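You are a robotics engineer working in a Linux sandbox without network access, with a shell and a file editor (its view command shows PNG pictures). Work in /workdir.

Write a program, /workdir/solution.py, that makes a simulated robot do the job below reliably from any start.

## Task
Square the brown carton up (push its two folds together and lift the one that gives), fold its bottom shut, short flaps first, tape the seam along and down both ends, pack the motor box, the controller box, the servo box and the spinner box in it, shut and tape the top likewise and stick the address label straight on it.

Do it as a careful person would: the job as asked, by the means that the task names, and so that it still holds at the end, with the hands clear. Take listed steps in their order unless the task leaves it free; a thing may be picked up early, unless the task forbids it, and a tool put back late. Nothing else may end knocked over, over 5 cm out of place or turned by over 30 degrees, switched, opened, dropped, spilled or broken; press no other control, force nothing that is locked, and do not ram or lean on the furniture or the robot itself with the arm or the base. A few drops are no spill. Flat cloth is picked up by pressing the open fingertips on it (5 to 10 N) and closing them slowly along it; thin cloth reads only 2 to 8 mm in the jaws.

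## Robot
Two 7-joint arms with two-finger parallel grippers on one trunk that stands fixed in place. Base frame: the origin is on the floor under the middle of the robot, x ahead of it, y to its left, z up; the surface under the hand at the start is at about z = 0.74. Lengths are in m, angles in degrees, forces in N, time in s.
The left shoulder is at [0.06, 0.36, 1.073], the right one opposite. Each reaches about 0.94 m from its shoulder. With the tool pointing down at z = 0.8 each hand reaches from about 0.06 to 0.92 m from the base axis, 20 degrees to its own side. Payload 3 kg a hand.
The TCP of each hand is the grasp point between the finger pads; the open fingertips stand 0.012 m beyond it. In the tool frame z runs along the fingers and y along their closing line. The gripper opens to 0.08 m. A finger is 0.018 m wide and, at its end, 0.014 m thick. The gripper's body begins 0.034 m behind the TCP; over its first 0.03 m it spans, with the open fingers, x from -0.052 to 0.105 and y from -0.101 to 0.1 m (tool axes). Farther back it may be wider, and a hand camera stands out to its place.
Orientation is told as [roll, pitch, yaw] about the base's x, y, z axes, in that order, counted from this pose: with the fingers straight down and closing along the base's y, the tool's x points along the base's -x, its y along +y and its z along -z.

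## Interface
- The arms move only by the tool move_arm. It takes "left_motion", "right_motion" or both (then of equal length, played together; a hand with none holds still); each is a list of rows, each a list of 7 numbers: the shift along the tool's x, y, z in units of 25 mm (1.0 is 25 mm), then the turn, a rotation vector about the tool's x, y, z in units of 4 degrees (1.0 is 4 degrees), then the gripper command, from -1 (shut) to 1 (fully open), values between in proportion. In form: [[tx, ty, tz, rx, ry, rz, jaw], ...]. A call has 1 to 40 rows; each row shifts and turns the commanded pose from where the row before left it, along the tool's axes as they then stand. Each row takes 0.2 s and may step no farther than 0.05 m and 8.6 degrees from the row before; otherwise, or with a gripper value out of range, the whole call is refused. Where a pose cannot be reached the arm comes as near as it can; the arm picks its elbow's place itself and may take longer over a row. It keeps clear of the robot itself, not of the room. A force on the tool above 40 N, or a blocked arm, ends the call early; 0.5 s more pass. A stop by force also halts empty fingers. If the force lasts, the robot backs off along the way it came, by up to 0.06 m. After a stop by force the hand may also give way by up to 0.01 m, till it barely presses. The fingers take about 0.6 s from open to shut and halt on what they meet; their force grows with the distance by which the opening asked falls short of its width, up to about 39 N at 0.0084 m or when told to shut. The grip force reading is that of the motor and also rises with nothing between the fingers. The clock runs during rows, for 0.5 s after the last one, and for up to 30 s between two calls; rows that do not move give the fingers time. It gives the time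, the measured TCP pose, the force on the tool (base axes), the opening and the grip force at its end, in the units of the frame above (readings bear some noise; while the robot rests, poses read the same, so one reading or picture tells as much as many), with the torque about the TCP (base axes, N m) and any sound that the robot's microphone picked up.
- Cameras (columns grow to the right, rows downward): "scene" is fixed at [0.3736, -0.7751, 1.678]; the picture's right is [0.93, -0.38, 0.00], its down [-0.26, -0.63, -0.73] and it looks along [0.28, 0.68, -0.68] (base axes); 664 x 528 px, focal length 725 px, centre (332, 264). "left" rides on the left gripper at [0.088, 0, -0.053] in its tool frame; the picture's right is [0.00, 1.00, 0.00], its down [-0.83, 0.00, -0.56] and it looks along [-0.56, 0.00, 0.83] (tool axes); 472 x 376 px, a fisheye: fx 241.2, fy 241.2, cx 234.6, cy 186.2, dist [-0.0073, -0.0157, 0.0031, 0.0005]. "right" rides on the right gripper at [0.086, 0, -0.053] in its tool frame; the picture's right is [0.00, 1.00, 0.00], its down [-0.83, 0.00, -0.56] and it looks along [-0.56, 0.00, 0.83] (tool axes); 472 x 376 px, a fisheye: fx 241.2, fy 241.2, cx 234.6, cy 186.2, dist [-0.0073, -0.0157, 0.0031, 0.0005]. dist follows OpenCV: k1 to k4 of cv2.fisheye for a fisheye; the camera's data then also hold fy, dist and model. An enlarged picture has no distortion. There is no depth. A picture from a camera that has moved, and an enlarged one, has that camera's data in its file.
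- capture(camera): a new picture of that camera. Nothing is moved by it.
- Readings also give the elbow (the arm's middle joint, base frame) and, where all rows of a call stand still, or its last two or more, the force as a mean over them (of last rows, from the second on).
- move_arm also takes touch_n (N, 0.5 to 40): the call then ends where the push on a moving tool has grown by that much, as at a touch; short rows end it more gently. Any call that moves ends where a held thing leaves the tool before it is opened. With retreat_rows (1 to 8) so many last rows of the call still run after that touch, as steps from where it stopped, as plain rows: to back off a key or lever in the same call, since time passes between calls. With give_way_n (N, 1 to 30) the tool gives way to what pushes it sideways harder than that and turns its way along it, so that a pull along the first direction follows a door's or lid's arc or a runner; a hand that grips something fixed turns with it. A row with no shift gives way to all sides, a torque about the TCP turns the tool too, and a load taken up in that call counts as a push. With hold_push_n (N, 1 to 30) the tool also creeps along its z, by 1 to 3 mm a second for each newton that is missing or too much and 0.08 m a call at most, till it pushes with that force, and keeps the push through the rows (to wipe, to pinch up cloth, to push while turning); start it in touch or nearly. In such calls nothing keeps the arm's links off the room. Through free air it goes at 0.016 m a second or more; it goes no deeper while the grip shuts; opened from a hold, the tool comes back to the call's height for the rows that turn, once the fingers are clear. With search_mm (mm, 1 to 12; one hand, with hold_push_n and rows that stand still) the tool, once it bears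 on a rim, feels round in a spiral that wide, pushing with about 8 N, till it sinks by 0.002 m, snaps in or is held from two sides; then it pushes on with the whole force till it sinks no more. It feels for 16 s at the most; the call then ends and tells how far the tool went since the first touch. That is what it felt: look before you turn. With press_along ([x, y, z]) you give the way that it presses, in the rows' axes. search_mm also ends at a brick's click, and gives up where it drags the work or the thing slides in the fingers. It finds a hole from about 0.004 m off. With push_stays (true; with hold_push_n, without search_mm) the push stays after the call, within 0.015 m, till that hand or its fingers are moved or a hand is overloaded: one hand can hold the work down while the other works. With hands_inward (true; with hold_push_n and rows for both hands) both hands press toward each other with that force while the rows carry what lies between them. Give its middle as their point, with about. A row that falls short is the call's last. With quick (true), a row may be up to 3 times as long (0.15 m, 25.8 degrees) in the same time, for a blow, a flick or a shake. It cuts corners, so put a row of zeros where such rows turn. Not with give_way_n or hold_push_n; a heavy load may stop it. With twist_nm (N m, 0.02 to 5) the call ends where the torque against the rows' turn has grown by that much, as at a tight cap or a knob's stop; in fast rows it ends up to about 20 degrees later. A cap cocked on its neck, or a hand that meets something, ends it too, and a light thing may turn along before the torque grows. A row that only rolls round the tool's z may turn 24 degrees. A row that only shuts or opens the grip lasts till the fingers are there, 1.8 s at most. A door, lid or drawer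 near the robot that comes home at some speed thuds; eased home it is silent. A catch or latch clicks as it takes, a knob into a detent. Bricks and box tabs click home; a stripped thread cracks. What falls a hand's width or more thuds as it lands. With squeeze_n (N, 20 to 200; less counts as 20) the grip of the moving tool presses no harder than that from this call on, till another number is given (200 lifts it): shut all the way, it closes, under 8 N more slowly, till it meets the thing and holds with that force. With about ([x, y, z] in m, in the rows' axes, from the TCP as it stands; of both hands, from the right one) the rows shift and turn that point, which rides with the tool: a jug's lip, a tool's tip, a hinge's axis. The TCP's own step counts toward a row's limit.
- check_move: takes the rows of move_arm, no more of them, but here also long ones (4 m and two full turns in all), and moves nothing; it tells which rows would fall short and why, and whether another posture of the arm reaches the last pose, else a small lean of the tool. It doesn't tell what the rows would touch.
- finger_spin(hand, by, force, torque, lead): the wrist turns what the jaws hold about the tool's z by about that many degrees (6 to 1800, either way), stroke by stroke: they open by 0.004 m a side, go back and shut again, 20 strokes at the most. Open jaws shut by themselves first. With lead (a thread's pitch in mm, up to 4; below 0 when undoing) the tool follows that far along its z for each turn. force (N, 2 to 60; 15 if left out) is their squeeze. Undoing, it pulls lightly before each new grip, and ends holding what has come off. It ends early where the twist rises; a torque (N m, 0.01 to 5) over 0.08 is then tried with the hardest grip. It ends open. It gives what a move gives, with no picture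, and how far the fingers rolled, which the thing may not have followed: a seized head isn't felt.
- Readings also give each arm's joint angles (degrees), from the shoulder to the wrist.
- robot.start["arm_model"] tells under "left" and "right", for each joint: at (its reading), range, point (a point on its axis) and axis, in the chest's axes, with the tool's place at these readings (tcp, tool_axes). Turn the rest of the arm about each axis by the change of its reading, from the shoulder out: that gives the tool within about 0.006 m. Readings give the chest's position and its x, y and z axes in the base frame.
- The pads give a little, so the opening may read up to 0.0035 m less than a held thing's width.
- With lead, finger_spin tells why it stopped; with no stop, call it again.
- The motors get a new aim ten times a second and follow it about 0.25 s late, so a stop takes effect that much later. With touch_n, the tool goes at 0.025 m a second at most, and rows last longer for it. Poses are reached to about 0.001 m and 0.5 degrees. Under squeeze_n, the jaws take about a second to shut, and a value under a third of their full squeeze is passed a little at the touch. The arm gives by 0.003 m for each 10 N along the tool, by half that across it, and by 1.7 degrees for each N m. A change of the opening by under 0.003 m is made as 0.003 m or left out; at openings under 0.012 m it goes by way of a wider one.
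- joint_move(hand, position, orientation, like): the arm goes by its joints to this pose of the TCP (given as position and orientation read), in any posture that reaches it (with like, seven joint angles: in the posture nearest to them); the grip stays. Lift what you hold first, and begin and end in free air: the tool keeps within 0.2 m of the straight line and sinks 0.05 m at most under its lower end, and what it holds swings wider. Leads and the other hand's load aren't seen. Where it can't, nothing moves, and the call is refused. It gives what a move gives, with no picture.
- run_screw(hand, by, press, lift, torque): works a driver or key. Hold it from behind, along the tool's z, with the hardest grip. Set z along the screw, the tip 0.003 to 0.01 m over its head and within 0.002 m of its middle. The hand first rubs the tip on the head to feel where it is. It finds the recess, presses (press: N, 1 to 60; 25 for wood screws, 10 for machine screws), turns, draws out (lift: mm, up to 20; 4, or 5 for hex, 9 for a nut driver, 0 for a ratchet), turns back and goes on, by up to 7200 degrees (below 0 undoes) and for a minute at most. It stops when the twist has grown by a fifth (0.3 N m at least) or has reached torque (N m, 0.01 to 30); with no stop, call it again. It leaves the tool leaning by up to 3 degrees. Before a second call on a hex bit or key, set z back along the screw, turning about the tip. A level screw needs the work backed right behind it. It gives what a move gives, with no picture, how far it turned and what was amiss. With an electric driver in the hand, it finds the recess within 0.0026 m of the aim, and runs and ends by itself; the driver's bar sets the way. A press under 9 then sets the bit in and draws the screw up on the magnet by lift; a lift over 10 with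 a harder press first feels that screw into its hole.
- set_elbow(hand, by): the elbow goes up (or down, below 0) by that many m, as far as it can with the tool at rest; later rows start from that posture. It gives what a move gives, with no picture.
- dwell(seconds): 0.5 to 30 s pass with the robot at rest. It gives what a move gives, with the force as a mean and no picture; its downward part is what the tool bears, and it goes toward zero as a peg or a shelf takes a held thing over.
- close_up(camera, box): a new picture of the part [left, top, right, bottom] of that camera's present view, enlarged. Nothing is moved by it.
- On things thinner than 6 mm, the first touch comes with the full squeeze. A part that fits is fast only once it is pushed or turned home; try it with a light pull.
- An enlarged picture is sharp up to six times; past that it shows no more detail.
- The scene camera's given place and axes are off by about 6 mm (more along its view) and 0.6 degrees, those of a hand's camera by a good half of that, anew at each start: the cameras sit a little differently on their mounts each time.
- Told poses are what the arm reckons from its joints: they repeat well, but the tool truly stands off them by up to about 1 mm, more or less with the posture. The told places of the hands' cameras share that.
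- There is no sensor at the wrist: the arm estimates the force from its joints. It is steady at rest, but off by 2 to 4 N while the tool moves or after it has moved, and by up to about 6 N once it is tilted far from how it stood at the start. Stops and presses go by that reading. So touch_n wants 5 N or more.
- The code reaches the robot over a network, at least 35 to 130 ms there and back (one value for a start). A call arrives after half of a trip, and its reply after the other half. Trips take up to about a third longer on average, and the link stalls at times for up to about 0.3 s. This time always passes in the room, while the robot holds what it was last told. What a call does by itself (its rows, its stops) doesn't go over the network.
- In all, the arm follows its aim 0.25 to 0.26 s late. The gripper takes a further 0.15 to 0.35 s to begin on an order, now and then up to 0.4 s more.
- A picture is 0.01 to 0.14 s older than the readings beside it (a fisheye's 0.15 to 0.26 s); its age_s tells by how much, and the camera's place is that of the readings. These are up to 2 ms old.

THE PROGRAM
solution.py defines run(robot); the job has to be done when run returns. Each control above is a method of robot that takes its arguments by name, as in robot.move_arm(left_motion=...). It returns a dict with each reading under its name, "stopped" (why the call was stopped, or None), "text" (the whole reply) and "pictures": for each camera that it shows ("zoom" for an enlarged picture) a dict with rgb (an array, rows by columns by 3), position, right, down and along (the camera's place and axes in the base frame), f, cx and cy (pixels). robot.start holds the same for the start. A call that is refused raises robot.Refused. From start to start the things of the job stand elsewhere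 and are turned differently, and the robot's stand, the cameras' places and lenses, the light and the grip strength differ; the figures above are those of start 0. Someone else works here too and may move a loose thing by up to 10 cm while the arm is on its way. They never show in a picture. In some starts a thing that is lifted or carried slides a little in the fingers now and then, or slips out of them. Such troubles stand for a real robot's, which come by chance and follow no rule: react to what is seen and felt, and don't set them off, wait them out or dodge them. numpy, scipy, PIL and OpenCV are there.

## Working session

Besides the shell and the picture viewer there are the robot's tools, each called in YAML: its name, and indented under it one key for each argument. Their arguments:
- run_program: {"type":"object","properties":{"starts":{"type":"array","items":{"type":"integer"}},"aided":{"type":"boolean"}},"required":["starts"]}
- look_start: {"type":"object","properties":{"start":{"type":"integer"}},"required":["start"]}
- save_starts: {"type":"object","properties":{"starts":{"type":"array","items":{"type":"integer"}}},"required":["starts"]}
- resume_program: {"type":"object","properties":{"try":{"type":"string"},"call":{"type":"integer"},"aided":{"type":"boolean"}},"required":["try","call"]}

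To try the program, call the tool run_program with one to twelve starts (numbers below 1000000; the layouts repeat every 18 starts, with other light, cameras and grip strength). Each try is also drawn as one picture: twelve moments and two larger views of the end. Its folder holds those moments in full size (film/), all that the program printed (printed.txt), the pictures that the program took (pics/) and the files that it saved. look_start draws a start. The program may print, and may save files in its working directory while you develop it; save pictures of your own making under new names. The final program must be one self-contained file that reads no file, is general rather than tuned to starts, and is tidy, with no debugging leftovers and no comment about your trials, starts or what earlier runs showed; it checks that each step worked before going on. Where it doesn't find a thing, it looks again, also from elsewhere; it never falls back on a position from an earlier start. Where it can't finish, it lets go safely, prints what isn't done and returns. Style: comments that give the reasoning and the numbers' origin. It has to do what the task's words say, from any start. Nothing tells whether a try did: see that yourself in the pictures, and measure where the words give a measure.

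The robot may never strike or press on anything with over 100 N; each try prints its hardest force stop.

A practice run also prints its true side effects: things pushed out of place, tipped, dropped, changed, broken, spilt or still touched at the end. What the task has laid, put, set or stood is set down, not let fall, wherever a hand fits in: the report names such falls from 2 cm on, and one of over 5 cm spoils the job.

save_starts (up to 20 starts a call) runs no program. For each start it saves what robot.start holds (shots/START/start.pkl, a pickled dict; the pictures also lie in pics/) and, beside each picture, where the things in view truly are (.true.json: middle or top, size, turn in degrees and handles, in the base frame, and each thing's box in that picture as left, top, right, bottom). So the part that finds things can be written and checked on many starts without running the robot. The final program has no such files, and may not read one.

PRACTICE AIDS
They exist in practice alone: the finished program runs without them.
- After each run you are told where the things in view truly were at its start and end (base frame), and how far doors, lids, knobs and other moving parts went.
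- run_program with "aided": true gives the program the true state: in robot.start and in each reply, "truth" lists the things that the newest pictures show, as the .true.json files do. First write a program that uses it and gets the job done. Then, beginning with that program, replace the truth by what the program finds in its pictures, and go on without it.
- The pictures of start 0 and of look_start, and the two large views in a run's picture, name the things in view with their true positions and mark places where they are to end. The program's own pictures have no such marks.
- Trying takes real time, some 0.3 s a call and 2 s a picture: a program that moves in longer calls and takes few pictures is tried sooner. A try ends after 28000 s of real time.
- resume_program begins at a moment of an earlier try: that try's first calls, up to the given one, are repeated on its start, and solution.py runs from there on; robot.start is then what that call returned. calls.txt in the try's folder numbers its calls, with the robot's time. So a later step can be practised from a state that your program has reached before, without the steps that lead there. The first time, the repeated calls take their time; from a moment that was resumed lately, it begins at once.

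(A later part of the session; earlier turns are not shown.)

```bash
cd /workdir; wc -l src/*.py; cat build.sh go.sh; grep -n "def " src/6_job.py
```

```text
   135 src/1_geometry.py
   388 src/2_arms.py
   238 src/3_sight.py
   591 src/4_eyes.py
   273 src/5_strokes.py
   920 src/6_job.py
    90 src/dev.py
  2635 total
#!/bin/bash
# build.sh [extra.py] : dev build (src parts + dev hooks + extra); build.sh final : the plain file
cd /workdir
if [ "$1" = final ]; then cat src/[0-9]*.py | grep -v "# DEV$" > solution.py; else cat src/[0-9]*.py src/dev.py $1 > solution.py; fi
python3 -m py_compile solution.py
#!/bin/bash
# go.sh STOP [run-prefix step] : dev build that runs up to step STOP, optionally from the saved state before a step of a run
cd /workdir
if [ -n "$2" ]; then d=$(ls -d runs/${2}* | tail -1); f=$d/state_$(printf %02d $3).b64; R="'$(cat $f)'"
python3 -c "
import pickle,zlib,base64; print('resume', '$(basename $d)', 'call', pickle.loads(zlib.decompress(base64.b64decode(open('$f').read())))['n'])"; else R=None; fi
(echo "STOP=$1; RESUME=$R; TRIES=${TRIES:-6}"; cat devrun.py) > /tmp/extra.py; ./build.sh /tmp/extra.py
23:def footprint(half_x, half_y, heights):
32:def spheres_at(place, spheres):
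36:def circling(way):
55:def both(stroke, *arguments):
59:def opened_on(site):
64:def middle_of_opened(shear):
69:def roll_strokes(roll, carton):
76:def joined(parts):
83:    def __init__(self, robot):
99:    def survey(self):
118:    def boxes_in_way(self, spheres):
122:    def choose_site(self, sites, needs, workable):
126:        def gap(site):
129:        def worth(site):
139:    def plan_slide(self, spheres, start, goals, name):
162:    def reach_for_slide(self, name, outline, start, goals, grips):
183:    def drag(self, hand, stroke, force, step):
193:    def picks(self, name, place, ignore=()):
206:    def best_pick(self, name, place, ignore=()):
212:    def move_aside(self, name):
219:        def worth(spot):
244:    def topple(self, name):
271:    def bring_flat(self):
296:    def square_up(self):
303:    def lies_open(self):
310:    def raise_fold(self, place, start):
314:        def hands(angle, push):
319:        def squeeze():
357:        def swung(angle):
373:    def look_at_carton(self):
379:    def roll_over(self, roll, result):
404:    def stand_up(self):
415:    def turn_over(self):
417:        def tape_is_up():
428:    def bring_to_taping_site(self):
450:    def lead_to_site(self, distance, angle):
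473:    def work_flaps(self, stroke, way_in, way_out, hold, **result):
484:    def fold_short_flaps(self):
489:    def fold_long_flaps(self):
497:    def spread_long_flaps(self):
504:    def grip(self, hand, name, stroke, faces, colour, width, squeeze, tolerance):
521:    def lift(self, hand, pose):
525:    def check_hold(self, hand):
535:    def released(self, hand):
539:    def lower(self, hand, pose):
546:    def put_back(self, hand):
561:    def lay_gun_down(self, place):
573:    def flip_gun(self, place):
596:    def take_gun(self):
613:    def tape(self):
620:    def tidy_gun(self):
628:    def lay_strip(self):
646:        def lead(way, slid=0.0, **options):
649:        def beyond(way, slid=0.0):
690:    def take_box(self, name):
712:    def bring_back(self, name, body):
717:        def handiest(middle, yaw):
732:    def pack(self, name):
772:    def peel_label(self):
794:    def stick_label(self):
824:    def label_is_on(self):
828:    def press_label(self):
847:    def hands_clear(self):
851:    def steps(self):
874:    def back_off(self):
891:    def attempt(self, step):
904:    def let_go(self):
910:def run(robot):
```

```bash
cd /workdir; sed -n 1,470p src/6_job.py
```

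```text
# ======================================================================================
# The job
# ======================================================================================

# Where the flat carton can be squared and stood up, and where it can then be taped: there the
# right arm reaches past the far end, and still has room at the near end. The first is the best.
SQUARING_SITES = [vec(*site) for site in product(
    (0.44, 0.42, 0.46, 0.48, 0.5), (-0.15, -0.13, -0.17, -0.11, -0.19, -0.09, -0.21, -0.07, -0.05, -0.03),
    (-90, -84, -96))]
TAPING_SITES = [vec(x, y, yaw) for x in (0.61, 0.6, 0.62, 0.59) for y, yaw in (
    (0.0, -2), (-0.01, -3), (0.01, -1), (-0.02, -5), (0.02, 0), (-0.03, -6), (0.03, 1), (-0.04, -8))]
ATTEMPTS = 6
ROOM = 0.012   # kept between a working hand and other things
# Nothing is slid over the table's near edge toward the robot's base.
NEAR_EDGE = upright_block(-0.33, 0, 0, (1, 2, 0.2))


# A thing in a hand: its name, its width between the jaws, and where it is to be put back: its
# place there and the hand's pose.
Held = namedtuple('Held', 'name width place grip')


def footprint(half_x, half_y, heights):
    """Points (as spheres of radius 0) that fill a rectangle, at each of the heights."""
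    xs, ys = (np.linspace(-half, half, int(2 * half / 0.03) + 2) for half in (half_x, half_y))
    return vec(*product(xs, ys, heights, [0]))


STANDING_OUTLINE = footprint(OUTER_LONG, OUTER_WIDE, [TABLE + 0.01, TABLE + 0.07])


def spheres_at(place, spheres):
    return carried(spheres, Pose(vec(*place[:2], 0), turn(Z, place[2])))


def circling(way):
    """The poses after the first of a way over the table, with small circles added where it turns.

    Two fingertips can turn a thing only while it slides, by about 25 degrees per circle of 8 mm."""
    poses = [pose for a, b in zip(way, way[1:]) for pose in between(a, b, steps_between(a, b, 0.04, 2.5))]
    turned = np.cumsum([np.linalg.norm(turn_between(a.R, b.R)) for a, b in zip(way[:1] + poses, poses)])
    if turned[-1] < 2:
        return poses
    # One circle per 18 degrees leaves a margin; the first and last half circles are spirals.
    phases = turned / turned[-1] * 360 * np.ceil(turned[-1] / 18)
    circled = []
    for a, b, first, last in zip(way[:1] + poses, poses, [0, *phases], phases):
        count = int((last - first) / 60) + 1
        for pose, phase in zip(between(a, b, count), np.linspace(first, last, count + 1)[1:]):
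            radius = 0.008 * min(1, phase / 180, (phases[-1] - phase) / 180)
            circled.append(shifted(pose, radius * vec(cos(phase), sin(phase), 0)))
    return circled


def both(stroke, *arguments):
    return {hand: stroke(hand, *arguments) for hand in SIDE}


def opened_on(site):
    """The carton as it lies after being squared at a site: it springs back by a few degrees."""
    return Carton(vec(*placed(middle_of_opened(5), site)[:2], site[2]), None, 5, (0, 0), (0, 0))


def middle_of_opened(shear):
    """Where the lying carton's middle is, about the middle that it had when flat."""
    return (HINGE - OUTER_LONG + OUTER_WIDE * sin(shear) - 0.002) * X


def roll_strokes(roll, carton):
    """Both hands' strokes for a roll, part by part. A lying carton is held by its short walls."""
    place = carton.place + vec(0, 0, 90 if carton.rim is None else 0)
    parts = zip(*[roll_stroke(hand, roll) for hand in SIDE])
    return [{hand: at(place, poses) for hand, poses in zip(SIDE, part)} for part in parts]


def joined(parts):
    return {hand: [pose for part in parts for pose in part[hand]] for hand in SIDE}


class Job:
    """The steps of the job. Each begins by looking, so that it can be tried again."""

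    def __init__(self, robot):
        self.arms = Arms(robot)
        self.eyes = Eyes(self.arms)
        self.carton = None                 # the opened carton as last measured
        self.meant = None                  # and as the present step is to leave it
        self.reserved = np.empty((0, 4))   # spheres that the work at the chosen sites sweeps
        self.site = None                   # where the carton is taped and packed,
        self.planned = []                  # and its blocks there
        self.held = {}                     # hand -> what it holds
        self.homes = {}                    # where things lay when they were first picked up
        self.label_side = None             # which way round the hand holds the label, if it does
        self.label = None                  # the label's place on the carton, once it is there
        self.tried = 0                     # how often the present step has failed

    # ---- looking round ----

    def survey(self):
        arms, eyes = self.arms, self.eyes
        pictures = eyes.sweep()
        eyes.find_wall(pictures[2])
        eyes.find_leaflet(pictures[1:])
        for name in ('flat', 'gun', 'label', *BOXES):
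            match, place = eyes.spot(name, pictures)
            if match > 0.5:
                eyes.enter(name, place)
        eyes.forget('unseen high')
        for hand, names in (('right', ['gun']), ('left', ['label', *BOXES])):
            arms.park(OTHER[hand])
            eyes.calibrate(hand, eyes.locate('flat', hand))
            for name in names:
                eyes.locate(name, hand)
        eyes.forget('unseen')

    # ---- making room ----

    def boxes_in_way(self, spheres):
        return [name for name in BOXES
                if clearance([self.arms.room[name]], spheres[:, :3], spheres[:, 3]) < ROOM]

    def choose_site(self, sites, needs, workable):
        """Reserve the roomiest of the sites that the arms can work at.

        needs holds the spheres that the work sweeps, about the origin. Only boxes may lie there."""
        def gap(site):
            return self.arms.gap(spheres_at(site, needs), ('table', 'carton', *BOXES))

        def worth(site):
            return (min(gap(site), 2 * ROOM) - ROOM / 2 * len(self.boxes_in_way(spheres_at(site, needs)))
                    - 0.03 * np.linalg.norm((site - sites[0]) * vec(2, 1, 0.004)))
        for site in sorted(sites, key=worth, reverse=True)[:40]:
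            # Where nothing roomier will do, the 25 mm by which spheres and blocks overstate are used up.
            if gap(site) > -0.025 and workable(site) > 0.25:
                self.reserved = spheres_at(site, needs)
                return site
        raise Trouble('there is no room to work on the carton')

    def plan_slide(self, spheres, start, goals, name):
        """The shortest of some random ways over the table to any goal: a list of places, or None."""
        blocks = self.arms.blocks(('table', name)) + [NEAR_EDGE]
        random, ways = self.arms.random, []
        for attempt in range(600):
            goal = goals[random.integers(len(goals))].copy()
            goal[2] = start[2] + wrap(goal[2] - start[2])
            stops = start + (goal - start) * np.sort(random.uniform(0, 1, (2, 3)), 0)
            stops[:, :2] += random.normal(0, min(attempt * 0.002, 0.07), (2, 2))
            corners = [start, *(stops if attempt else []), goal]
            way = np.vstack([np.linspace(a, b, int(np.abs((b - a) / (0.015, 0.015, 4)).max()) + 2)[1:]
                             for a, b in zip(corners, corners[1:])])
            centres = np.array([placed(spheres[:, :3], place) for place in [start, *way]])
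            gaps = clearance(blocks, centres, spheres[:, 3])
            travel = np.r_[0, np.linalg.norm(np.diff(centres, axis=0), axis=-1).mean(1).cumsum()]
            # Near a tight start or goal it is enough to draw away steadily.
            needed = np.minimum(gaps[0] + 0.1 * travel, max(gaps[-1], 0) + 0.1 * (travel[-1] - travel))
            if (gaps > needed.clip(max=ROOM) - 0.002).all():
                ways.append((travel[-1], way))
            if len(ways) == 12 or (ways and len(goals) == 1 and attempt == 0):
                break
        return min(ways, key=lambda found: found[0])[1] if ways else None

    def reach_for_slide(self, name, outline, start, goals, grips):
        """Bring the handiest of the grips (hand, pose on the thing) over it, ready to slide it."""
        arms, options = self.arms, []
        for hand, grip in grips:
            stroke = at(start, [backed(grip, 0.09), grip])
            if arms.gap(arms.swept(hand, between(*stroke, 4)), ('table', name)) < ROOM / 2:
                continue
            way = self.plan_slide(np.vstack([outline, arms.swept(hand, [grip])]), start, goals, name)
            if way is not None:
                stroke += [at(place, [grip])[0] for place in way]
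                options.append((arms.choose(hand, stroke, [name], alone=True)[0], hand, stroke, way[-1]))
                if options[-1][0] > 0.6 - 0.04 * len(options):
                    break
        if not options:
            raise Trouble(f'there is no free way to slide the {name}')
        _, hand, stroke, goal = max(options, key=lambda option: option[0])
        if arms.choose(hand, stroke, [name])[0] < 0.5:
            arms.park(OTHER[hand])
        arms.begin(hand, stroke, [name])
        return hand, stroke, goal

    def drag(self, hand, stroke, force, step):
        """Press the fingertips on a thing and take it along."""
        arms = self.arms
        arms.go(hand, backed(stroke[1], 0.02))
        arms.go(hand, raised(stroke[1], 0.003), step=0.006)
        arms.press(hand, -Z, force, 0.02)
        depth = arms.aim[hand].p[2] - stroke[1].p[2]
        arms.go(hand, *[raised(pose, depth) for pose in stroke[2:]], step=step, swing=4)
        arms.go(hand, backed(stroke[-1], 0.09))

    def picks(self, name, place, ignore=()):
        """The ways to pick a box up as its slot requires: (gap to other things, stroke) for each."""
        slot, (width, length, height) = SLOTS[name], self.eyes.sizes[name]
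        grip = box_pose(slot, TABLE, height, min((length if slot.lengthwise else width) + 0.02, OPEN))
        others = self.arms.blocks(('table', name, *ignore)) + self.planned
        picks = []
        for quarter in range(4):
            if width == length or quarter % 2 == slot.lengthwise:
                stroke = at(place + vec(0, 0, 90 * quarter), [raised(grip, 0.08), grip, raised(grip, 0.15)])
                spheres = self.arms.swept('left', between(*stroke[1:], 5) + stroke[1:2])
                picks.append((clearance(others, spheres[:, :3], spheres[:, 3]), stroke))
        return picks

    def best_pick(self, name, place, ignore=()):
        """The handiest of those strokes, or None if the arm can make none of them."""
        merit, stroke = max(((min(self.arms.choose('left', stroke, [name], alone=True)[0], gap / ROOM), stroke)
                             for gap, stroke in self.picks(name, place, ignore)), key=lambda option: option[0])
        return stroke if merit > 0.2 else None

    def move_aside(self, name):
        """Slide a box to a spot on the left hand's side that is free and where it can be picked up."""
        arms, eyes = self.arms, self.eyes
        start = eyes.locate(name, 'left')
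        width, length, height = eyes.sizes[name]
        outline = footprint(width / 2, length / 2, [TABLE + height / 2])

        def worth(spot):
            spheres = spheres_at(spot, outline)
            to_work = sphere_gap(spheres[:, :3], spheres[:, 3], self.reserved[:, :3], self.reserved[:, 3])
            room = min(arms.gap(spheres, ('table', name)) - 0.015, to_work,
                       max(gap for gap, _ in self.picks(name, spot)) + 0.02)
            return min(room, 0.035) - 0.05 * np.linalg.norm(spot - start)
        spots = [vec(x, y, start[2]) for x, y in product(np.arange(0.37, 0.78, 0.025),
                                                         np.arange(0.12, 0.46, 0.025))]
        spots = sorted(spots, key=worth, reverse=True)[:6]
        # Pressed in the middle of its top, a box would tip rather than slide.
        behind = 0.018 * turn(Z, -start[2]) @ unit((start - spots[0]) * vec(1, 1, 0))
        top = (TABLE + height) * Z
        # Spread along the box the fingers also keep it from turning; shut, they fit in any way round.
        grips = [fingertips(top + behind * X, turn(Z, yaw) @ DOWN, length - 0.028) for yaw in (0, 180)]
        grips += [fingertips(top + behind + HALF_FINGER * sin(lean) * Z,
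                             turn(Z, yaw - start[2]) @ turn(Y, -lean) @ DOWN, 0.0)
                  for lean in (0, 20, 35) for yaw in (-90, 90, 0, -45, 45, -135, 135)]
        hand, stroke, goal = self.reach_for_slide(name, outline, start, spots,
                                                  [('left', grip) for grip in grips])
        if not eyes.unmoved(hand, cuboid(arms.room[name]), BOXES[name].colour, 0.005):
            raise Trouble(f'the {name} has been moved')
        self.drag(hand, stroke, 6, 0.005)
        eyes.enter(name, goal)
        eyes.locate(name, hand)

    def topple(self, name):
        """Tip a box that has landed on a narrow face over its lower edge, toward the freer side."""
        arms, eyes = self.arms, self.eyes
        width, length, height = eyes.sizes[name]
        edge, options = vec(width / 2, 0, TABLE), []
        landing = footprint(height / 2, length / 2, [TABLE + width / 2]) + vec((width + height) / 2, 0, 0, 0)
        for way, yaw, lean in product((0, 180), (0, 180), (0, -20)):
            place = eyes.places[name] + vec(0, 0, way)
            grip = fingertips((TABLE + height + HALF_FINGER * sin(-lean)) * Z,
                              turn(Y, lean) @ turn(Z, yaw) @ DOWN, 0.02)
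            # 10 degrees past its balance it falls by itself.
            arc = [Pose(edge + turn(Y, angle) @ (grip.p - edge), turn(Y, angle) @ grip.R, grip.jaw)
                   for angle in np.linspace(0, heading(vec(height, width)) + 10, 5)]
            stroke = at(place, [backed(grip, 0.09), *arc])
            gap = min(arms.gap(spheres_at(place, landing), ('table', name)),
                      arms.gap(arms.swept('left', stroke[:2]), ('table', name)),
                      arms.gap(arms.swept('left', stroke[2:]), (name,)))
            options.append((min(arms.choose('left', stroke, [name])[0], gap / ROOM), stroke, place))
        merit, stroke, place = max(options, key=lambda option: option[0])
        if merit < 0.1:
            return self.move_aside(name)
        arms.begin('left', stroke, [name])
        self.drag('left', stroke, 5, 0.005)
        eyes.enter(name, vec(*spheres_at(place, landing).mean(0)[:2], place[2]))

    # ---- squaring the carton up ----

    def bring_flat(self):
        """Slide the flat carton to where both hands can work on it. Returns its place there."""
        arms, eyes = self.arms, self.eyes
        place = eyes.locate('flat', 'right')
        outline = footprint(*FLAT_HALF, [TABLE + 0.006])
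        rolling = joined(roll_strokes(STAND_UP, opened_on(vec(0, 0, 0))))
        needs = np.vstack([outline, arms.swept('left', [stop_pose(STOP_LEAN, -0.01), stop_pose(32, -0.01)]),
                           arms.swept('right', [fold_pose(2, -0.015), fold_pose(20, 0)]),
                           *[arms.swept(hand, rolling[hand][::3]) for hand in SIDE]])
        site = self.choose_site(SQUARING_SITES, needs, lambda site: arms.choose_both(
            joined(roll_strokes(STAND_UP, opened_on(site))), ('carton', *BOXES))[0])
        for name in self.boxes_in_way(self.reserved):
            self.move_aside(name)
        grips = [(hand, fingertips((TABLE + 0.0115) * Z, turn(Z, yaw) @ DOWN, OPEN))
                 for hand in ('right', 'left') for yaw in (90, -90)]
        for _ in range(6):
            if np.linalg.norm(place[:2] - site[:2]) < 0.01 and abs(wrap(place[2] - site[2])) < 3:
                return place
            hand, stroke, goal = self.reach_for_slide('carton', outline, place, [site], grips)
            if eyes.unmoved(hand, placed(FLAT, place), 'card', 0.008):
                self.drag(hand, stroke[:2] + circling(stroke[1:]), 9, 0.02)
                eyes.enter('flat', goal)
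            place = eyes.locate('flat', hand)
        raise Trouble('the flat carton does not follow the hand')

    def square_up(self):
        # An attempt that was cut short may have opened it after all.
        if not (self.meant and self.lies_open()):
            self.raise_fold(self.bring_flat(), FLAT_ANGLE)
            if not self.lies_open():
                raise Trouble('the carton has not stayed open')

    def lies_open(self):
        with suppress(Trouble):
            if self.look_at_carton().shear < 65:
                return True
        self.carton = self.meant = None
        return False

    def raise_fold(self, place, start):
        """Push the two folds together and lift the one that gives, from the angle start on."""
        arms = self.arms

        def hands(angle, push):
            # As the wall rises, the stop has to lean out of its way.
            return {'left': at(place, [stop_pose(np.clip(angle - 40, STOP_LEAN, 32), push)]),
                    'right': at(place, [fold_pose(angle, push, HOOKS[self.tried % len(HOOKS)])])}

        def squeeze():
            return (arms.force('right') - arms.force('left')) @ turn(Z, place[2]) @ X / 2
        near = hands(start, -0.012)
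        over, close = ({hand: [raised(near[hand][0], height)] for hand in SIDE} for height in (0.11, 0.012))
        angles = [start] + [angle for angle in (30, 45, 60, 70, 83) if angle > start]
        # The stop leaves away from its shoulder too; nearer to that, the elbow swings far out.
        gone = at(place, [shifted(stop_pose(0, -0.14), vec(0, 0.11, 0.2))])
        arms.begin_both(joined([over, near, *[hands(angle, 0) for angle in angles],
                                {**hands(83, 0), 'left': gone}]), ['carton'])
        if start == FLAT_ANGLE and not self.eyes.unmoved('right', placed(FLAT, place), 'card', 0.004):
            raise Trouble('the flat carton has been moved')
        self.meant = opened_on(place)
        arms.move(close)
        arms.move(near, step=0.004)
        light = 0.007   # the push that keeps the fingers on the folds once the walls have parted
        if start == FLAT_ANGLE:
            # The folds give at 12 to 25 N; the robot stops at 40 N. Each mm of push adds some 2.5 N.
            push = 0.01
            arms.move(hands(start, push), step=0.003)
            while squeeze() < 27 and push < 0.025:
                push += min((30 - squeeze()) / 2500, 0.005)
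                arms.move(hands(start, push), step=0.003)
            # Easing off by 8 mm halves the squeeze, unless the carton is being lifted still flat.
            full, light = squeeze(), push - 0.008
            rising = [hands(angle, np.interp(angle, (6, 24), (push, light))) for angle in (5, 8, 15, 20, 26)]
            arms.move(joined(rising), step=0.01, swing=3)
            print('squeeze', squeeze(), full, push)  # DEV
            if squeeze() > 0.68 * full:
                arms.move(joined([*rising[::-1], hands(start, push), near]), step=0.006)
                self.meant = None
                raise Trouble('the folds do not give')
            angles = angles[1:]
        arms.move(joined([hands(angle, light) for angle in angles]), step=0.01, swing=3)
        # Should the outer fingertip have slid off the fold, the inner one is set on the top.
        arms.press('right', -Z, 16 - arms.force('right')[2], 0.02)
        stop, ready = arms.aim['left'], arms.aim['right']
        away = turn(Z, place[2]) @ -X

        def swung(angle):
            return shifted(ready, SHORT_WALL * ((cos(83) - cos(angle)) * away + (sin(angle) - sin(83)) * Z))
        # The stop gives way at half the pace till the walls lean past upright. From there on the
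        # right hand's weight on the fold holds the carton, where before it would squeeze it away.
        arms.move({'right': [swung(95)], 'left': [shifted(stop, 0.017 * away + 0.002 * Z)]}, step=0.005)
        arms.go('left', shifted(stop, 0.03 * away + 0.03 * Z), shifted(stop, 0.05 * away + 0.08 * Z),
                *gone, step=0.02)
        # The creases spring back by some 50 degrees, so they are bent that far past square.
        arms.go('right', *map(swung, (100, 110, 120, 127)), step=0.01)
        # They go no farther than 135 degrees, so the last few are taken by feel.
        with suppress(Trouble):
            arms.press('right', unit(swung(138).p - swung(127).p), 12, 0.028)
        arms.wait(1)
        arms.go('right', *[raised(swung(angle), 0.004) for angle in (130, 120, 110, 100, 90)],
                shifted(swung(90), -0.03 * away + 0.07 * Z), step=0.012)

    def look_at_carton(self):
        """Measure the carton, be it as the present step means to leave it or as it was before."""
        self.carton = self.eyes.locate_carton(*filter(None, (self.meant, self.carton)))
        self.meant = None
        return self.carton

    def roll_over(self, roll, result):
        """Take the carton between both hands, roll it in the air and set it down again."""
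        arms = self.arms
        parts = come, grip, swing, *rest = roll_strokes(roll, self.carton)
        arms.begin_both(joined(parts), ['carton'])
        self.meant = result
        arms.move(come, step=0.025)
        free = arms.force('left') - arms.force('right')
        try:
            arms.move(grip, step=0.003)
            outward = unit(arms.aim['left'].p - arms.aim['right'].p)
            if (arms.force('left') - arms.force('right') - free) @ outward / 2 < 3.5:
                raise Trouble('the carton is not firm between the hands')
            arms.move(swing, step=0.02, swing=6)
        except Trouble:
            # Stopped halfway, the carton is taken back the way it came rather than let fall.
            done = np.argmin([np.linalg.norm(turn_between(arms.aim['left'].R, pose.R))
                              for pose in swing['left']])
            arms.move({hand: swing[hand][:done][::-1] + grip[hand] + come[hand][::-1] for hand in SIDE},
                      step=0.01, swing=6)
            raise
        for part, step in zip(rest, (0.01, 0.003, 0.02)):
            arms.move(part, step=step)
        self.look_at_carton()

    def stand_up(self):
        # Walls that lean much slip off the fingertips, so the carton is squared once more.
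        if self.carton.rim is None and self.carton.shear > 12:
            place, shear = self.carton.place, self.carton.shear
            self.raise_fold(vec(*placed(-middle_of_opened(shear), place)[:2], place[2]), 90 - shear)
            self.look_at_carton()
        if self.carton.rim is None:
            self.roll_over(STAND_UP, self.carton._replace(rim=RIM_ON_FLAPS))
        if self.carton.rim is None:
            raise Trouble('the carton still lies on its side')

    def turn_over(self):
        # Either way up it has the same outline; the tape tells them apart.
        def tape_is_up():
            return self.eyes.seam_shows(self.carton._replace(rim=RIM_ON_FLAPS))
        upright = {'rim': RIM_ON_BOTTOM, 'short': (0, 0), 'long': (0, 0)}
        if not self.tried or tape_is_up():
            self.roll_over(TURN_OVER, self.carton._replace(shear=-self.carton.shear, **upright))
            if tape_is_up():
                raise Trouble('the carton has not turned over')
        self.carton = self.carton._replace(**upright)
        self.eyes.enter_carton(self.carton)
        self.lead_to_site(0.015, 3)   # taping and turning may have shifted it

    def bring_to_taping_site(self):
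        arms = self.arms
        upright = Carton(vec(0, 0, 0), RIM_ON_BOTTOM, 0, (0, 0), (SPREAD, SPREAD))
        rolling = joined(roll_strokes(TURN_OVER, upright))
        taping = gun_stroke(upright, GUN_READY + GUN_FAR_END + GUN_FAR_EDGE + GUN_NEAR_EDGE + GUN_CUT)
        needs = np.vstack([STANDING_OUTLINE, arms.swept('right', taping[::3]),
                           *[carried(GUN_SPHERES, pose) for pose in taping[:4]],
                           footprint(OUTER_LONG, OUTER_WIDE + FLAP, [TABLE + 0.01]),
                           *[arms.swept(hand, rolling[hand][::3] + rolling[hand][-3:]
                                        + short_flap_stroke(hand, upright, SHORT_FLAP_IN)
                                        + spread_stroke(hand, upright, SPREAD_IN[-4:])
                                        + long_flap_stroke(hand, upright, FROM_BENEATH)) for hand in SIDE]])
        self.site = self.choose_site(TAPING_SITES, needs, lambda site: arms.choose(
            'right', at(site, taping), ('carton', *BOXES), alone=True)[0])
        # A box that the hand could not get at beside the carton is moved while there is still room.
        self.planned = carton_blocks(upright._replace(place=self.site))
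        for name in BOXES:
            if (name in self.boxes_in_way(self.reserved)
                    or not self.best_pick(name, self.eyes.places[name], ('carton', *BOXES))):
                self.move_aside(name)
        self.lead_to_site(0.008, 2)

    def lead_to_site(self, distance, angle):
        """Pinch an upright long flap and lead the empty carton till it is this near to its site."""
        arms = self.arms
        for _ in range(4):
            carton = self.carton
            off = carton.place - self.site
            if np.linalg.norm(off[:2]) < distance and abs(wrap(off[2])) < angle:
                return
            reach = FLAP - 0.015
            grip = Pose(vec(0, OUTER_WIDE - reach * sin(carton.long[0]), carton.rim + reach), DOWN, 0.05)
            hand, stroke, goal = self.reach_for_slide('carton', STANDING_OUTLINE, carton.place,
                                                      [self.site], [('left', grip)])
            arms.go(hand, stroke[1], step=0.02)
            arms.jaws(hand, 0)
            arms.go(hand, *[pose._replace(jaw=0) for pose in stroke[2:]])
            arms.jaws(hand, 0.05)
            arms.nudge(hand, 0.07 * Z)
            self.carton = carton._replace(place=goal)
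            self.look_at_carton()
        raise Trouble('the carton does not follow the hand')
```

```bash
cd /workdir; sed -n 470,920p src/6_job.py
```

```text
    # ---- flaps ----

    def work_flaps(self, stroke, way_in, way_out, hold, **result):
        """Both hands at once, so that their pushes cancel and the light carton stays put."""
        arms = self.arms
        arms.begin_both(both(stroke, self.carton, way_in + way_out), ['carton'])
        self.meant = self.carton._replace(**result)
        arms.move(both(stroke, self.carton, way_in[1:2]), step=0.025)
        arms.move(both(stroke, self.carton, way_in[2:]), step=0.008)
        arms.wait(hold)
        arms.move(both(stroke, self.carton, way_out), step=0.015)
        return self.look_at_carton()

    def fold_short_flaps(self):
        carton = self.work_flaps(short_flap_stroke, SHORT_FLAP_IN, SHORT_FLAP_OUT, 3, shear=0, short=(98, 98))
        if min(carton.short) < 80:
            raise Trouble('the short flaps do not stay down')

    def fold_long_flaps(self):
        approach = FROM_BENEATH if min(self.carton.long) < -15 else FROM_BESIDE
        # They spring back to 54 degrees, or to 36 if they have been spread before.
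        lean = 54 if self.carton.rim == RIM_ON_FLAPS else 36
        carton = self.work_flaps(long_flap_stroke, approach + LONG_FLAP_IN, LONG_FLAP_OUT, 15, long=(lean, lean))
        if min(carton.long) < 28:
            raise Trouble('the long flaps do not stay leaning in')

    def spread_long_flaps(self):
        carton = self.work_flaps(spread_stroke, SPREAD_IN, SPREAD_OUT, 1, long=(SPREAD, SPREAD))
        if max(carton.long) > -55:
            raise Trouble('the long flaps do not stay spread')

    # ---- taking and putting back ----

    def grip(self, hand, name, stroke, faces, colour, width, squeeze, tolerance):
        """Grip a thing by a stroke (over it, on it, lifted), after a last glance at it."""
        arms = self.arms
        arms.begin(hand, stroke, [name])
        arms.go(hand, raised(stroke[1], 0.04))
        if not self.eyes.unmoved(hand, faces, colour, tolerance):
            raise Trouble(f'the {name} has been moved')
        arms.go(hand, stroke[1], step=0.008)
        arms.jaws(hand, 0, squeeze_n=squeeze)
        # The pads give by up to 3.5 mm, and the spinner box is 4 mm narrower on its side.
        if not -0.009 < arms.width(hand) - width < 0.005:
            arms.jaws(hand, stroke[1].jaw)
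            raise Trouble(f'the {name} is not between the fingers')
        self.held[hand] = Held(name, width, self.eyes.places[name], stroke[1])
        self.homes.setdefault(name, self.eyes.places[name])
        self.eyes.forget(name)

    def lift(self, hand, pose):
        self.arms.go(hand, pose._replace(jaw=0), step=0.02)
        self.check_hold(hand)

    def check_hold(self, hand):
        held = self.held[hand]
        if self.arms.width(hand) < held.width / 2:
            self.released(hand)
            # Till it is found again, it is taken to lie under the hand.
            pose = self.arms.aim[hand]
            below = held.place + vec(*(pose.p - held.grip.p)[:2], 0)
            self.eyes.enter(held.name, below)
            raise Trouble(f'the {held.name} has slipped out of the fingers')

    def released(self, hand):
        del self.held[hand]
        self.arms.load[hand] = np.empty((0, 4))

    def lower(self, hand, pose):
        """Lower what a hand holds to a pose or till it bears on something. Returns the height left."""
        # At 10 mm a second, the 0.25 s that a stop takes add no more than about 10 N.
        self.arms.go(hand, raised(pose, -0.002)._replace(jaw=0), step=0.002, touch_n=6)
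        self.check_hold(hand)
        return self.arms.aim[hand].p[2] - pose.p[2]

    def put_back(self, hand):
        arms, held = self.arms, self.held[hand]
        over, near = (raised(held.grip, height)._replace(jaw=0) for height in (0.15, 0.025))
        arms.begin(hand, [over, near, held.grip])
        arms.go(hand, near, step=0.025)
        self.lower(hand, held.grip)
        arms.jaws(hand, held.grip.jaw)
        self.released(hand)
        self.eyes.enter(held.name, held.place)
        if held.name == 'gun':
            del self.homes['gun']
        arms.nudge(hand, 0.12 * Z)

    # ---- tape ----

    def lay_gun_down(self, place):
        arms = self.arms
        tipping = at(place, lay_down_stroke())
        arms.begin('right', [raised(tipping[0], 0.08), *tipping, backed(tipping[-1], 0.08)], ['gun'])
        arms.go('right', tipping[0], step=0.015)
        arms.jaws('right', 0, squeeze_n=20)
        arms.go('right', *[pose._replace(jaw=0) for pose in tipping[1:]], swing=5)
        arms.jaws('right', OPEN)
        arms.go('right', backed(tipping[-1], 0.08), step=0.01)
        self.eyes.gun = 'lying'
        self.eyes.enter('gun', vec(*placed(vec(0.121, 0.085, 0), place)[:2], place[2]))

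    def flip_gun(self, place):
        arms, options = self.arms, []
        # Its own place is known to be free; 8 cm nearer, the arm also reaches above the nose.
        goal = self.homes.get('gun', place) - 0.08 * X
        for way_round, way_on in product((0, 180), repeat=2):
            up, down = map(at, (place, goal), flip_strokes(way_round))
            # The hand may take either way round to its new heading.
            halfway = Pose((up[-1].p + down[0].p) / 2,
                           turn(Z, wrap(goal[2] - place[2] + 180) / 2 + way_on) @ up[0].R, 0.0)
            stroke = [raised(up[0], 0.1)._replace(jaw=0.05), *up, halfway, *down]
            options.append((arms.choose('right', stroke, ['gun'])[0], stroke))
        stroke = max(options, key=lambda option: option[0])[1]
        arms.begin('right', stroke, ['gun'])
        arms.go('right', stroke[1]._replace(jaw=0.05), step=0.01)
        arms.jaws('right', 0, squeeze_n=20)
        arms.go('right', stroke[2], step=0.012)
        arms.go('right', stroke[3], step=0.005)
        arms.go('right', *stroke[4:], step=0.008, swing=4)
        arms.jaws('right', 0.05)
        arms.go('right', backed(arms.aim['right'], 0.1), step=0.02)
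        self.eyes.gun = 'lying'
        self.eyes.enter('gun', goal)

    def take_gun(self):
        arms, eyes = self.arms, self.eyes
        place = eyes.locate('gun', 'right')
        if eyes.gun != 'lying':
            {'standing': self.lay_gun_down, 'flipped': self.flip_gun}[eyes.gun](place)
            place = eyes.locate('gun', 'right')
            if eyes.gun != 'lying':
                raise Trouble('the gun does not lie right way up')
        stroke = at(place, [raised(GUN_GRIP, 0.1), GUN_GRIP, raised(GUN_GRIP, 0.22)])
        # The glance sees the handle end on, which tells its place along itself to 5 mm only.
        self.grip('right', 'gun', stroke, placed(GUN_RED[:6], place), 'red',
                  width=2 * GUN_PARTS['handle'].half[1], squeeze=200, tolerance=0.009)
        home = self.homes['gun']
        self.held['right'] = self.held['right']._replace(place=home, grip=at(home, [GUN_GRIP])[0])
        arms.load['right'] = GUN_SPHERES
        self.lift('right', stroke[2])

    def tape(self):
        if not self.tried or min(self.carton.long) < 80 or self.eyes.untaped(self.carton):
            self.lay_strip()
            if bare := self.eyes.untaped(self.look_at_carton()):
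                raise Trouble('there is no tape on ' + ' and '.join(bare))
        self.carton = self.carton._replace(long=(90, 90))

    def tidy_gun(self):
        """If the gun slipped on its way back and lies well off its place, put it there."""
        if 'gun' in self.homes:
            off = self.eyes.locate('gun', 'right') - self.homes['gun']
            if self.eyes.gun != 'lying' or np.linalg.norm(off[:2]) > 0.03 or abs(wrap(off[2])) > 15:
                self.take_gun()
                self.put_back('right')

    def lay_strip(self):
        """One strip: up the far wall, along the seam toward the robot, down the near wall."""
        arms, eyes = self.arms, self.eyes
        self.take_gun()
        carton = self.carton
        ahead = turn(Z, carton.place[2]) @ X
        first = gun_stroke(carton, GUN_READY + GUN_FAR_END + GUN_FAR_EDGE + GUN_TOP[:2])
        second = gun_stroke(carton, GUN_TOP[1:] + GUN_NEAR_EDGE + GUN_CUT + GUN_AWAY)
        holding = ([hold_both_flaps(carton, 0.12)] + [hold_both_flaps(carton, 0)] * (len(first) - 1)
                   + [hold_left_flap(carton, 0)] * len(second))
        arms.begin_both({'left': holding, 'right': first + second}, ['carton'])
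        arms.go('left', hold_both_flaps(carton, 0.06))
        arms.go('left', hold_both_flaps(carton, 0.021), hold_both_flaps(carton, 0.01), step=0.006)
        arms.wait(0.5)
        arms.go('left', hold_both_flaps(carton, -0.005), step=0.005)
        self.meant = carton._replace(long=(90, 90))
        eyes.enter_carton(self.meant)

        def lead(way, slid=0.0, **options):
            arms.go('right', *gun_stroke(carton, way, slid), **options)

        def beyond(way, slid=0.0):
            """How far the hand stands from where the end of a way would put it."""
            return arms.aim['right'].p - gun_stroke(carton, way, slid)[-1].p
        lead(GUN_READY, step=0.02)
        lead(GUN_FAR_END, step=0.006)
        lead(GUN_FAR_EDGE, step=0.005)
        # The readings drift by a few N on the way, so the top gets three times the push needed.
        free = arms.force('right')
        arms.press('right', -Z, 12, 0.03)
        slid = beyond(GUN_TOP[:1])[2]
        print('slid', slid, free)  # DEV
        lead(GUN_TOP[1:2], slid, step=0.008)
        # The tape now holds the flaps, and the left hand gets out of the gun's way.
        arms.go('left', hold_both_flaps(carton, 0.04), hold_left_flap(carton, 0.05), hold_left_flap(carton, 0.015))
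        arms.go('left', hold_left_flap(carton, 0), step=0.005)
        arms.press('left', -Z, 22, 0.02)
        arms.rub('right', (GUN_TOP[2][0] - GUN_TOP[1][0]) * ahead, 0.012, -Z, 12, free)
        lead(GUN_NEAR_EDGE, slid, step=0.02)
        # Much over 6 N would shove the carton, or turn the level gun in a weak grip.
        free = arms.force('right')
        with suppress(Trouble):
            arms.press('right', ahead, 5, 0.016)
        arms.rub('right', -0.03 * Z, 0.004, ahead, 7, free)
        # The cut is made from where the roller has found the wall; 1 mm of that is the gun's give.
        wall = beyond([(NEAR_WALL, -0.043, 12)], slid) @ ahead - 0.001
        print('wall', wall, free)  # DEV
        arms.nudge('right', -0.008 * ahead)
        arms.settle('right')
        for x, up, angle in GUN_CUT:
            lead([(x + wall, up, angle)], slid, step=0.01, swing=3)
            # Should the gun meet the carton before its blade meets the tape, that tears as it leaves.
            if 'snap' in arms.reading['text'] or (free - arms.force('right')) @ ahead > 5:
                break
        lead([(x + wall - 0.015, up, angle)], slid, step=0.005)
        lead(GUN_AWAY, slid, step=0.012)
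        arms.go('left', hold_left_flap(carton, 0.1), step=0.02)
        arms.park('left')
        self.put_back('right')

    # ---- packing ----

    def take_box(self, name):
        arms, eyes = self.arms, self.eyes
        for look in range(4):
            place = eyes.locate(name, 'left')
            if eyes.sizes[name] != BOXES[name].size:
                self.topple(name)
            # Flat on the table a box matches to 0.97 or better; leaning on another, to about 0.9.
            elif name in self.homes and eyes.match < 0.94 and not look:
                self.bring_back(name, arms.room[name])
            elif stroke := self.best_pick(name, place):
                break
            else:
                self.move_aside(name)
        else:
            raise Trouble(f'the fingers have no room round the {name}')
        body = cuboid(arms.room[name])
        self.grip('left', name, stroke, body, BOXES[name].colour,
                  width=eyes.sizes[name][SLOTS[name].lengthwise], squeeze=25, tolerance=0.004)
        points = (body[:, ::6].reshape(-1, 3) - stroke[1].p) @ stroke[1].R
        arms.load['left'] = np.column_stack([points, np.full(len(points), 0.005)])
        self.lift('left', stroke[2])

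    def bring_back(self, name, body):
        """Take a dropped box off whatever it has come to lie on, and set it down where it was at first."""
        arms, home = self.arms, self.homes[name]
        width, _, height = 2 * body.half

        def handiest(middle, yaw):
            grips = [Pose(middle, turn(Z, yaw + way) @ DOWN, width + 0.024) for way in (90, -90)]
            return max(grips, key=lambda grip: arms.choose('left', [grip], ['carton'])[0]
                       + min(arms.gap(arms.swept('left', [grip]), ['table']), 0) / ROOM)
        self.eyes.forget(name)
        grip = handiest(body.centre + 0.005 * Z, heading(body.R[:, 0]))
        arms.begin('left', [raised(grip, 0.08), grip], ['carton'])
        arms.go('left', grip, step=0.004, touch_n=8)
        arms.jaws('left', 0, squeeze_n=25)
        self.held['left'] = Held(name, min(arms.width('left'), width), home,
                                 handiest(vec(*home[:2], TABLE + height / 2 - 0.003), home[2]))
        arms.load['left'] = vec([0, 0, 0, 0.05])
        self.lift('left', raised(grip, 0.1))
        self.put_back('left')

    def pack(self, name):
        arms, eyes, carton, slot = self.arms, self.eyes, self.carton, SLOTS[name]
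        colour = BOXES[name].colour
        arms.park('right')
        # If it has slipped out of the fingers on its way, it may have fallen on a flap or in.
        if name in self.homes:
            picture = eyes.look('left', top_face(carton).mean((0, 1)), 0.2, 0.3)
            if body := on_flap(picture, carton, name):
                self.bring_back(name, body)
            elif shows_inside(picture, carton, colour):
                return eyes.forget(name)
        self.take_box(name)
        foot = CARTON_FLOOR + (eyes.sizes[slot.below][2] if slot.below else 0)
        final = shifted(box_pose(slot, foot, eyes.sizes[name][2], 0), slot.y * Y)
        # It passes the rim 15 mm nearer the middle, where nothing is in its way yet.
        outward = np.sign(slot.y) * Y
        stroke = at(carton.place, [shifted(final, (carton.rim + FLAP + 0.03 - foot) * Z - 0.015 * outward),
                                   shifted(final, (carton.rim - 0.01 - foot) * Z - 0.015 * outward),
                                   raised(final, carton.rim - 0.013 - foot), final])
        arms.begin('left', stroke, ['carton'])
        self.check_hold('left')
        arms.go('left', stroke[1], step=0.015)
        arms.go('left', stroke[2], step=0.005)
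        # If it catches on the other stack, it has to keep closer to its wall.
        for closer in (0, 0.003, 0.006, 0.009):
            if closer:
                arms.nudge('left', 0.004 * Z)
                arms.nudge('left', 0.003 * turn(Z, carton.place[2]) @ outward)
            if self.lower('left', at(carton.place, [shifted(final, closer * outward)])[0]) < 0.012:
                break
        else:
            raise Trouble(f'the {name} does not go down to its place')
        arms.jaws('left', min(self.held['left'].width + 0.016, OPEN))
        self.released('left')
        arms.go('left', stroke[0]._replace(jaw=None), step=0.02)
        if not shows_inside(eyes.glance('left'), carton, colour):
            raise Trouble(f'the {name} is not in the carton')

    # ---- the label ----

    def peel_label(self):
        arms, eyes = self.arms, self.eyes
        arms.park('right')
        place = eyes.locate('label', 'left')
        options = []
        for side in (1, -1):
            approach, peel = (at(place, part) for part in peel_stroke(side))
            gap = arms.gap(arms.swept('left', approach), ('label', 'feeder'))
            merit = min(arms.choose('left', approach + peel, ['label'])[0], gap / ROOM,
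                        arms.choose('left', sum(stick_stroke(self.carton, side), []), ['carton'])[0])
            options.append((merit, side, approach, peel))
        _, side, approach, peel = max(options, key=lambda option: option[0])
        arms.begin('left', approach + peel, ['label'])
        arms.go('left', *approach[1:3], step=0.02)
        arms.go('left', approach[3], step=0.005)
        # From here on the label counts as in the hand: its glue keeps it there whatever happens.
        self.label_side = side
        arms.go('left', peel[0]._replace(jaw=0.012), step=0.003)
        arms.jaws('left', 0, squeeze_n=20)
        arms.go('left', peel[1], step=0.003)
        arms.go('left', *peel[2:], step=0.006)

    def stick_label(self):
        arms, eyes = self.arms, self.eyes
        if not self.label_side:
            self.peel_label()
        elif self.label_is_on():
            return
        # If it has come away from the carton again, it clings to the lower finger.
        arms.jaws('left', 0)
        down, free = stick_stroke(self.carton, self.label_side)
        arms.load['left'] = vec([0, 0, 0.035, 0.035], [0, 0, 0.065, 0.035])
        eyes.forget('label')
        arms.begin('left', down + free, ['carton'])
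        arms.go('left', down[1], step=0.02)
        slid = eyes.label_in_hand(self.carton, self.label_side)
        if slid is not None:
            down, free = stick_stroke(self.carton, self.label_side, slid)
        elif self.tried:
            self.label_side, arms.load['left'] = None, np.empty((0, 4))
            raise Trouble('the label is not in the fingers')
        arms.go('left', *down[2:4], step=0.01)
        arms.go('left', *down[4:], step=0.005)
        arms.load['left'] = np.empty((0, 4))
        arms.go('left', free[0])
        arms.wait(1)
        arms.go('left', free[1], step=0.004)
        arms.go('left', free[2], step=0.01)
        arms.park('right')
        if not self.label_is_on():
            raise Trouble('the label is not on the carton')

    def label_is_on(self):
        self.label = self.eyes.label_on(self.carton, vec(0, LABEL_ASIDE, 0))
        return self.label is not None

    def press_label(self):
        """Press each third of the label home, and see that it lies straight."""
        arms, carton = self.arms, self.carton
        if self.tried and not self.label_is_on():
            raise Trouble('the label is not on the carton')
        spots = at(carton.place, at(self.label, [fingertips(vec(x, 0, top_of(carton)), DOWN, 0.02)
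                                                 for x in (0.03, 0, -0.03)]))
        arms.begin('left', [raised(spots[0], 0.06)] + spots, ['carton'])
        for spot in spots:
            arms.go('left', raised(spot, 0.015))
            arms.go('left', raised(spot, 0.003), step=0.006)
            arms.press('left', -Z, 9, 0.015)
            arms.nudge('left', 0.02 * Z, step=0.01)
        arms.nudge('left', 0.06 * Z)
        if not self.label_is_on():
            raise Trouble('the label has come off')
        if abs(self.label[2]) > 5:
            print(f'The label lies askew by {abs(self.label[2]):.0f} degrees.')

    def hands_clear(self):
        for hand in SIDE:
            self.arms.park(hand)

    def steps(self):
        """The job in its order, as (what it is called, how it is done)."""
        return [('look round', self.survey),
                ('square the carton up', self.square_up),
                ('stand it up', self.stand_up),
                ("fold the bottom's short flaps", self.fold_short_flaps),
                ('turn it to the gun', self.bring_to_taping_site),
                ("fold the bottom's long flaps", self.fold_long_flaps),
                ('tape the bottom', self.tape),
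                ('turn it over', self.turn_over),
                ('spread the top flaps', self.spread_long_flaps),
                *[(f'pack the {name}', lambda name=name: self.pack(name)) for name in SLOTS],
                ('look at the packed carton', self.look_at_carton),
                ("fold the top's short flaps", self.fold_short_flaps),
                ("fold the top's long flaps", self.fold_long_flaps),
                ('tape the top', self.tape),
                ('put the gun in its place', self.tidy_gun),
                ('stick the label on', self.stick_label),
                ('press the label down', self.press_label),
                ('take the hands clear', self.hands_clear)]

    # ---- when a step goes wrong ----

    def back_off(self):
        """Lift both hands out of whatever they were at, and put back a box or the gun."""
        arms = self.arms
        arms.wait(1)   # fingers that have lost their load are still closing
        # The right hand first: tape may have to tear, while the left still holds the carton.
        for hand in ('right', 'left'):
            with suppress(Trouble):
                if hand in self.held:
                    self.check_hold(hand)
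            # 0.98 m is a hand's length above the carton's open flaps; 0.1 m of free tape tears.
            rise = max(0.98 - arms.aim[hand].p[2], 0.13 if hand == 'right' and hand in self.held else 0)
            if rise > 0:
                with suppress(Trouble):
                    arms.nudge(hand, rise * Z, step=0.012)
        for hand in list(self.held):
            self.put_back(hand)

    def attempt(self, step):
        """Do a step. After any trouble, back off, see how the carton stands and begin it anew."""
        for self.tried in range(ATTEMPTS):
            try:
                if self.tried:
                    self.back_off()
                    if self.carton:
                        self.look_at_carton()
                return step()
            except Trouble as trouble:
                print(f'Trouble: {trouble}.')
        raise Trouble(f'{ATTEMPTS} attempts have failed')

    def let_go(self):
        for action in (self.back_off, self.hands_clear):
            with suppress(Trouble):
                action()


def run(robot):
    job = Job(robot)
    steps = job.steps()
    for index, (what, step) in enumerate(steps):
        try:
            job.attempt(step)
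        except Trouble as trouble:
            print(f'Cannot {what}: {trouble}. Not done:', '; '.join(name for name, _ in steps[index:]))
            job.let_go()
            return
    print('The carton is packed, taped and labelled.')
```

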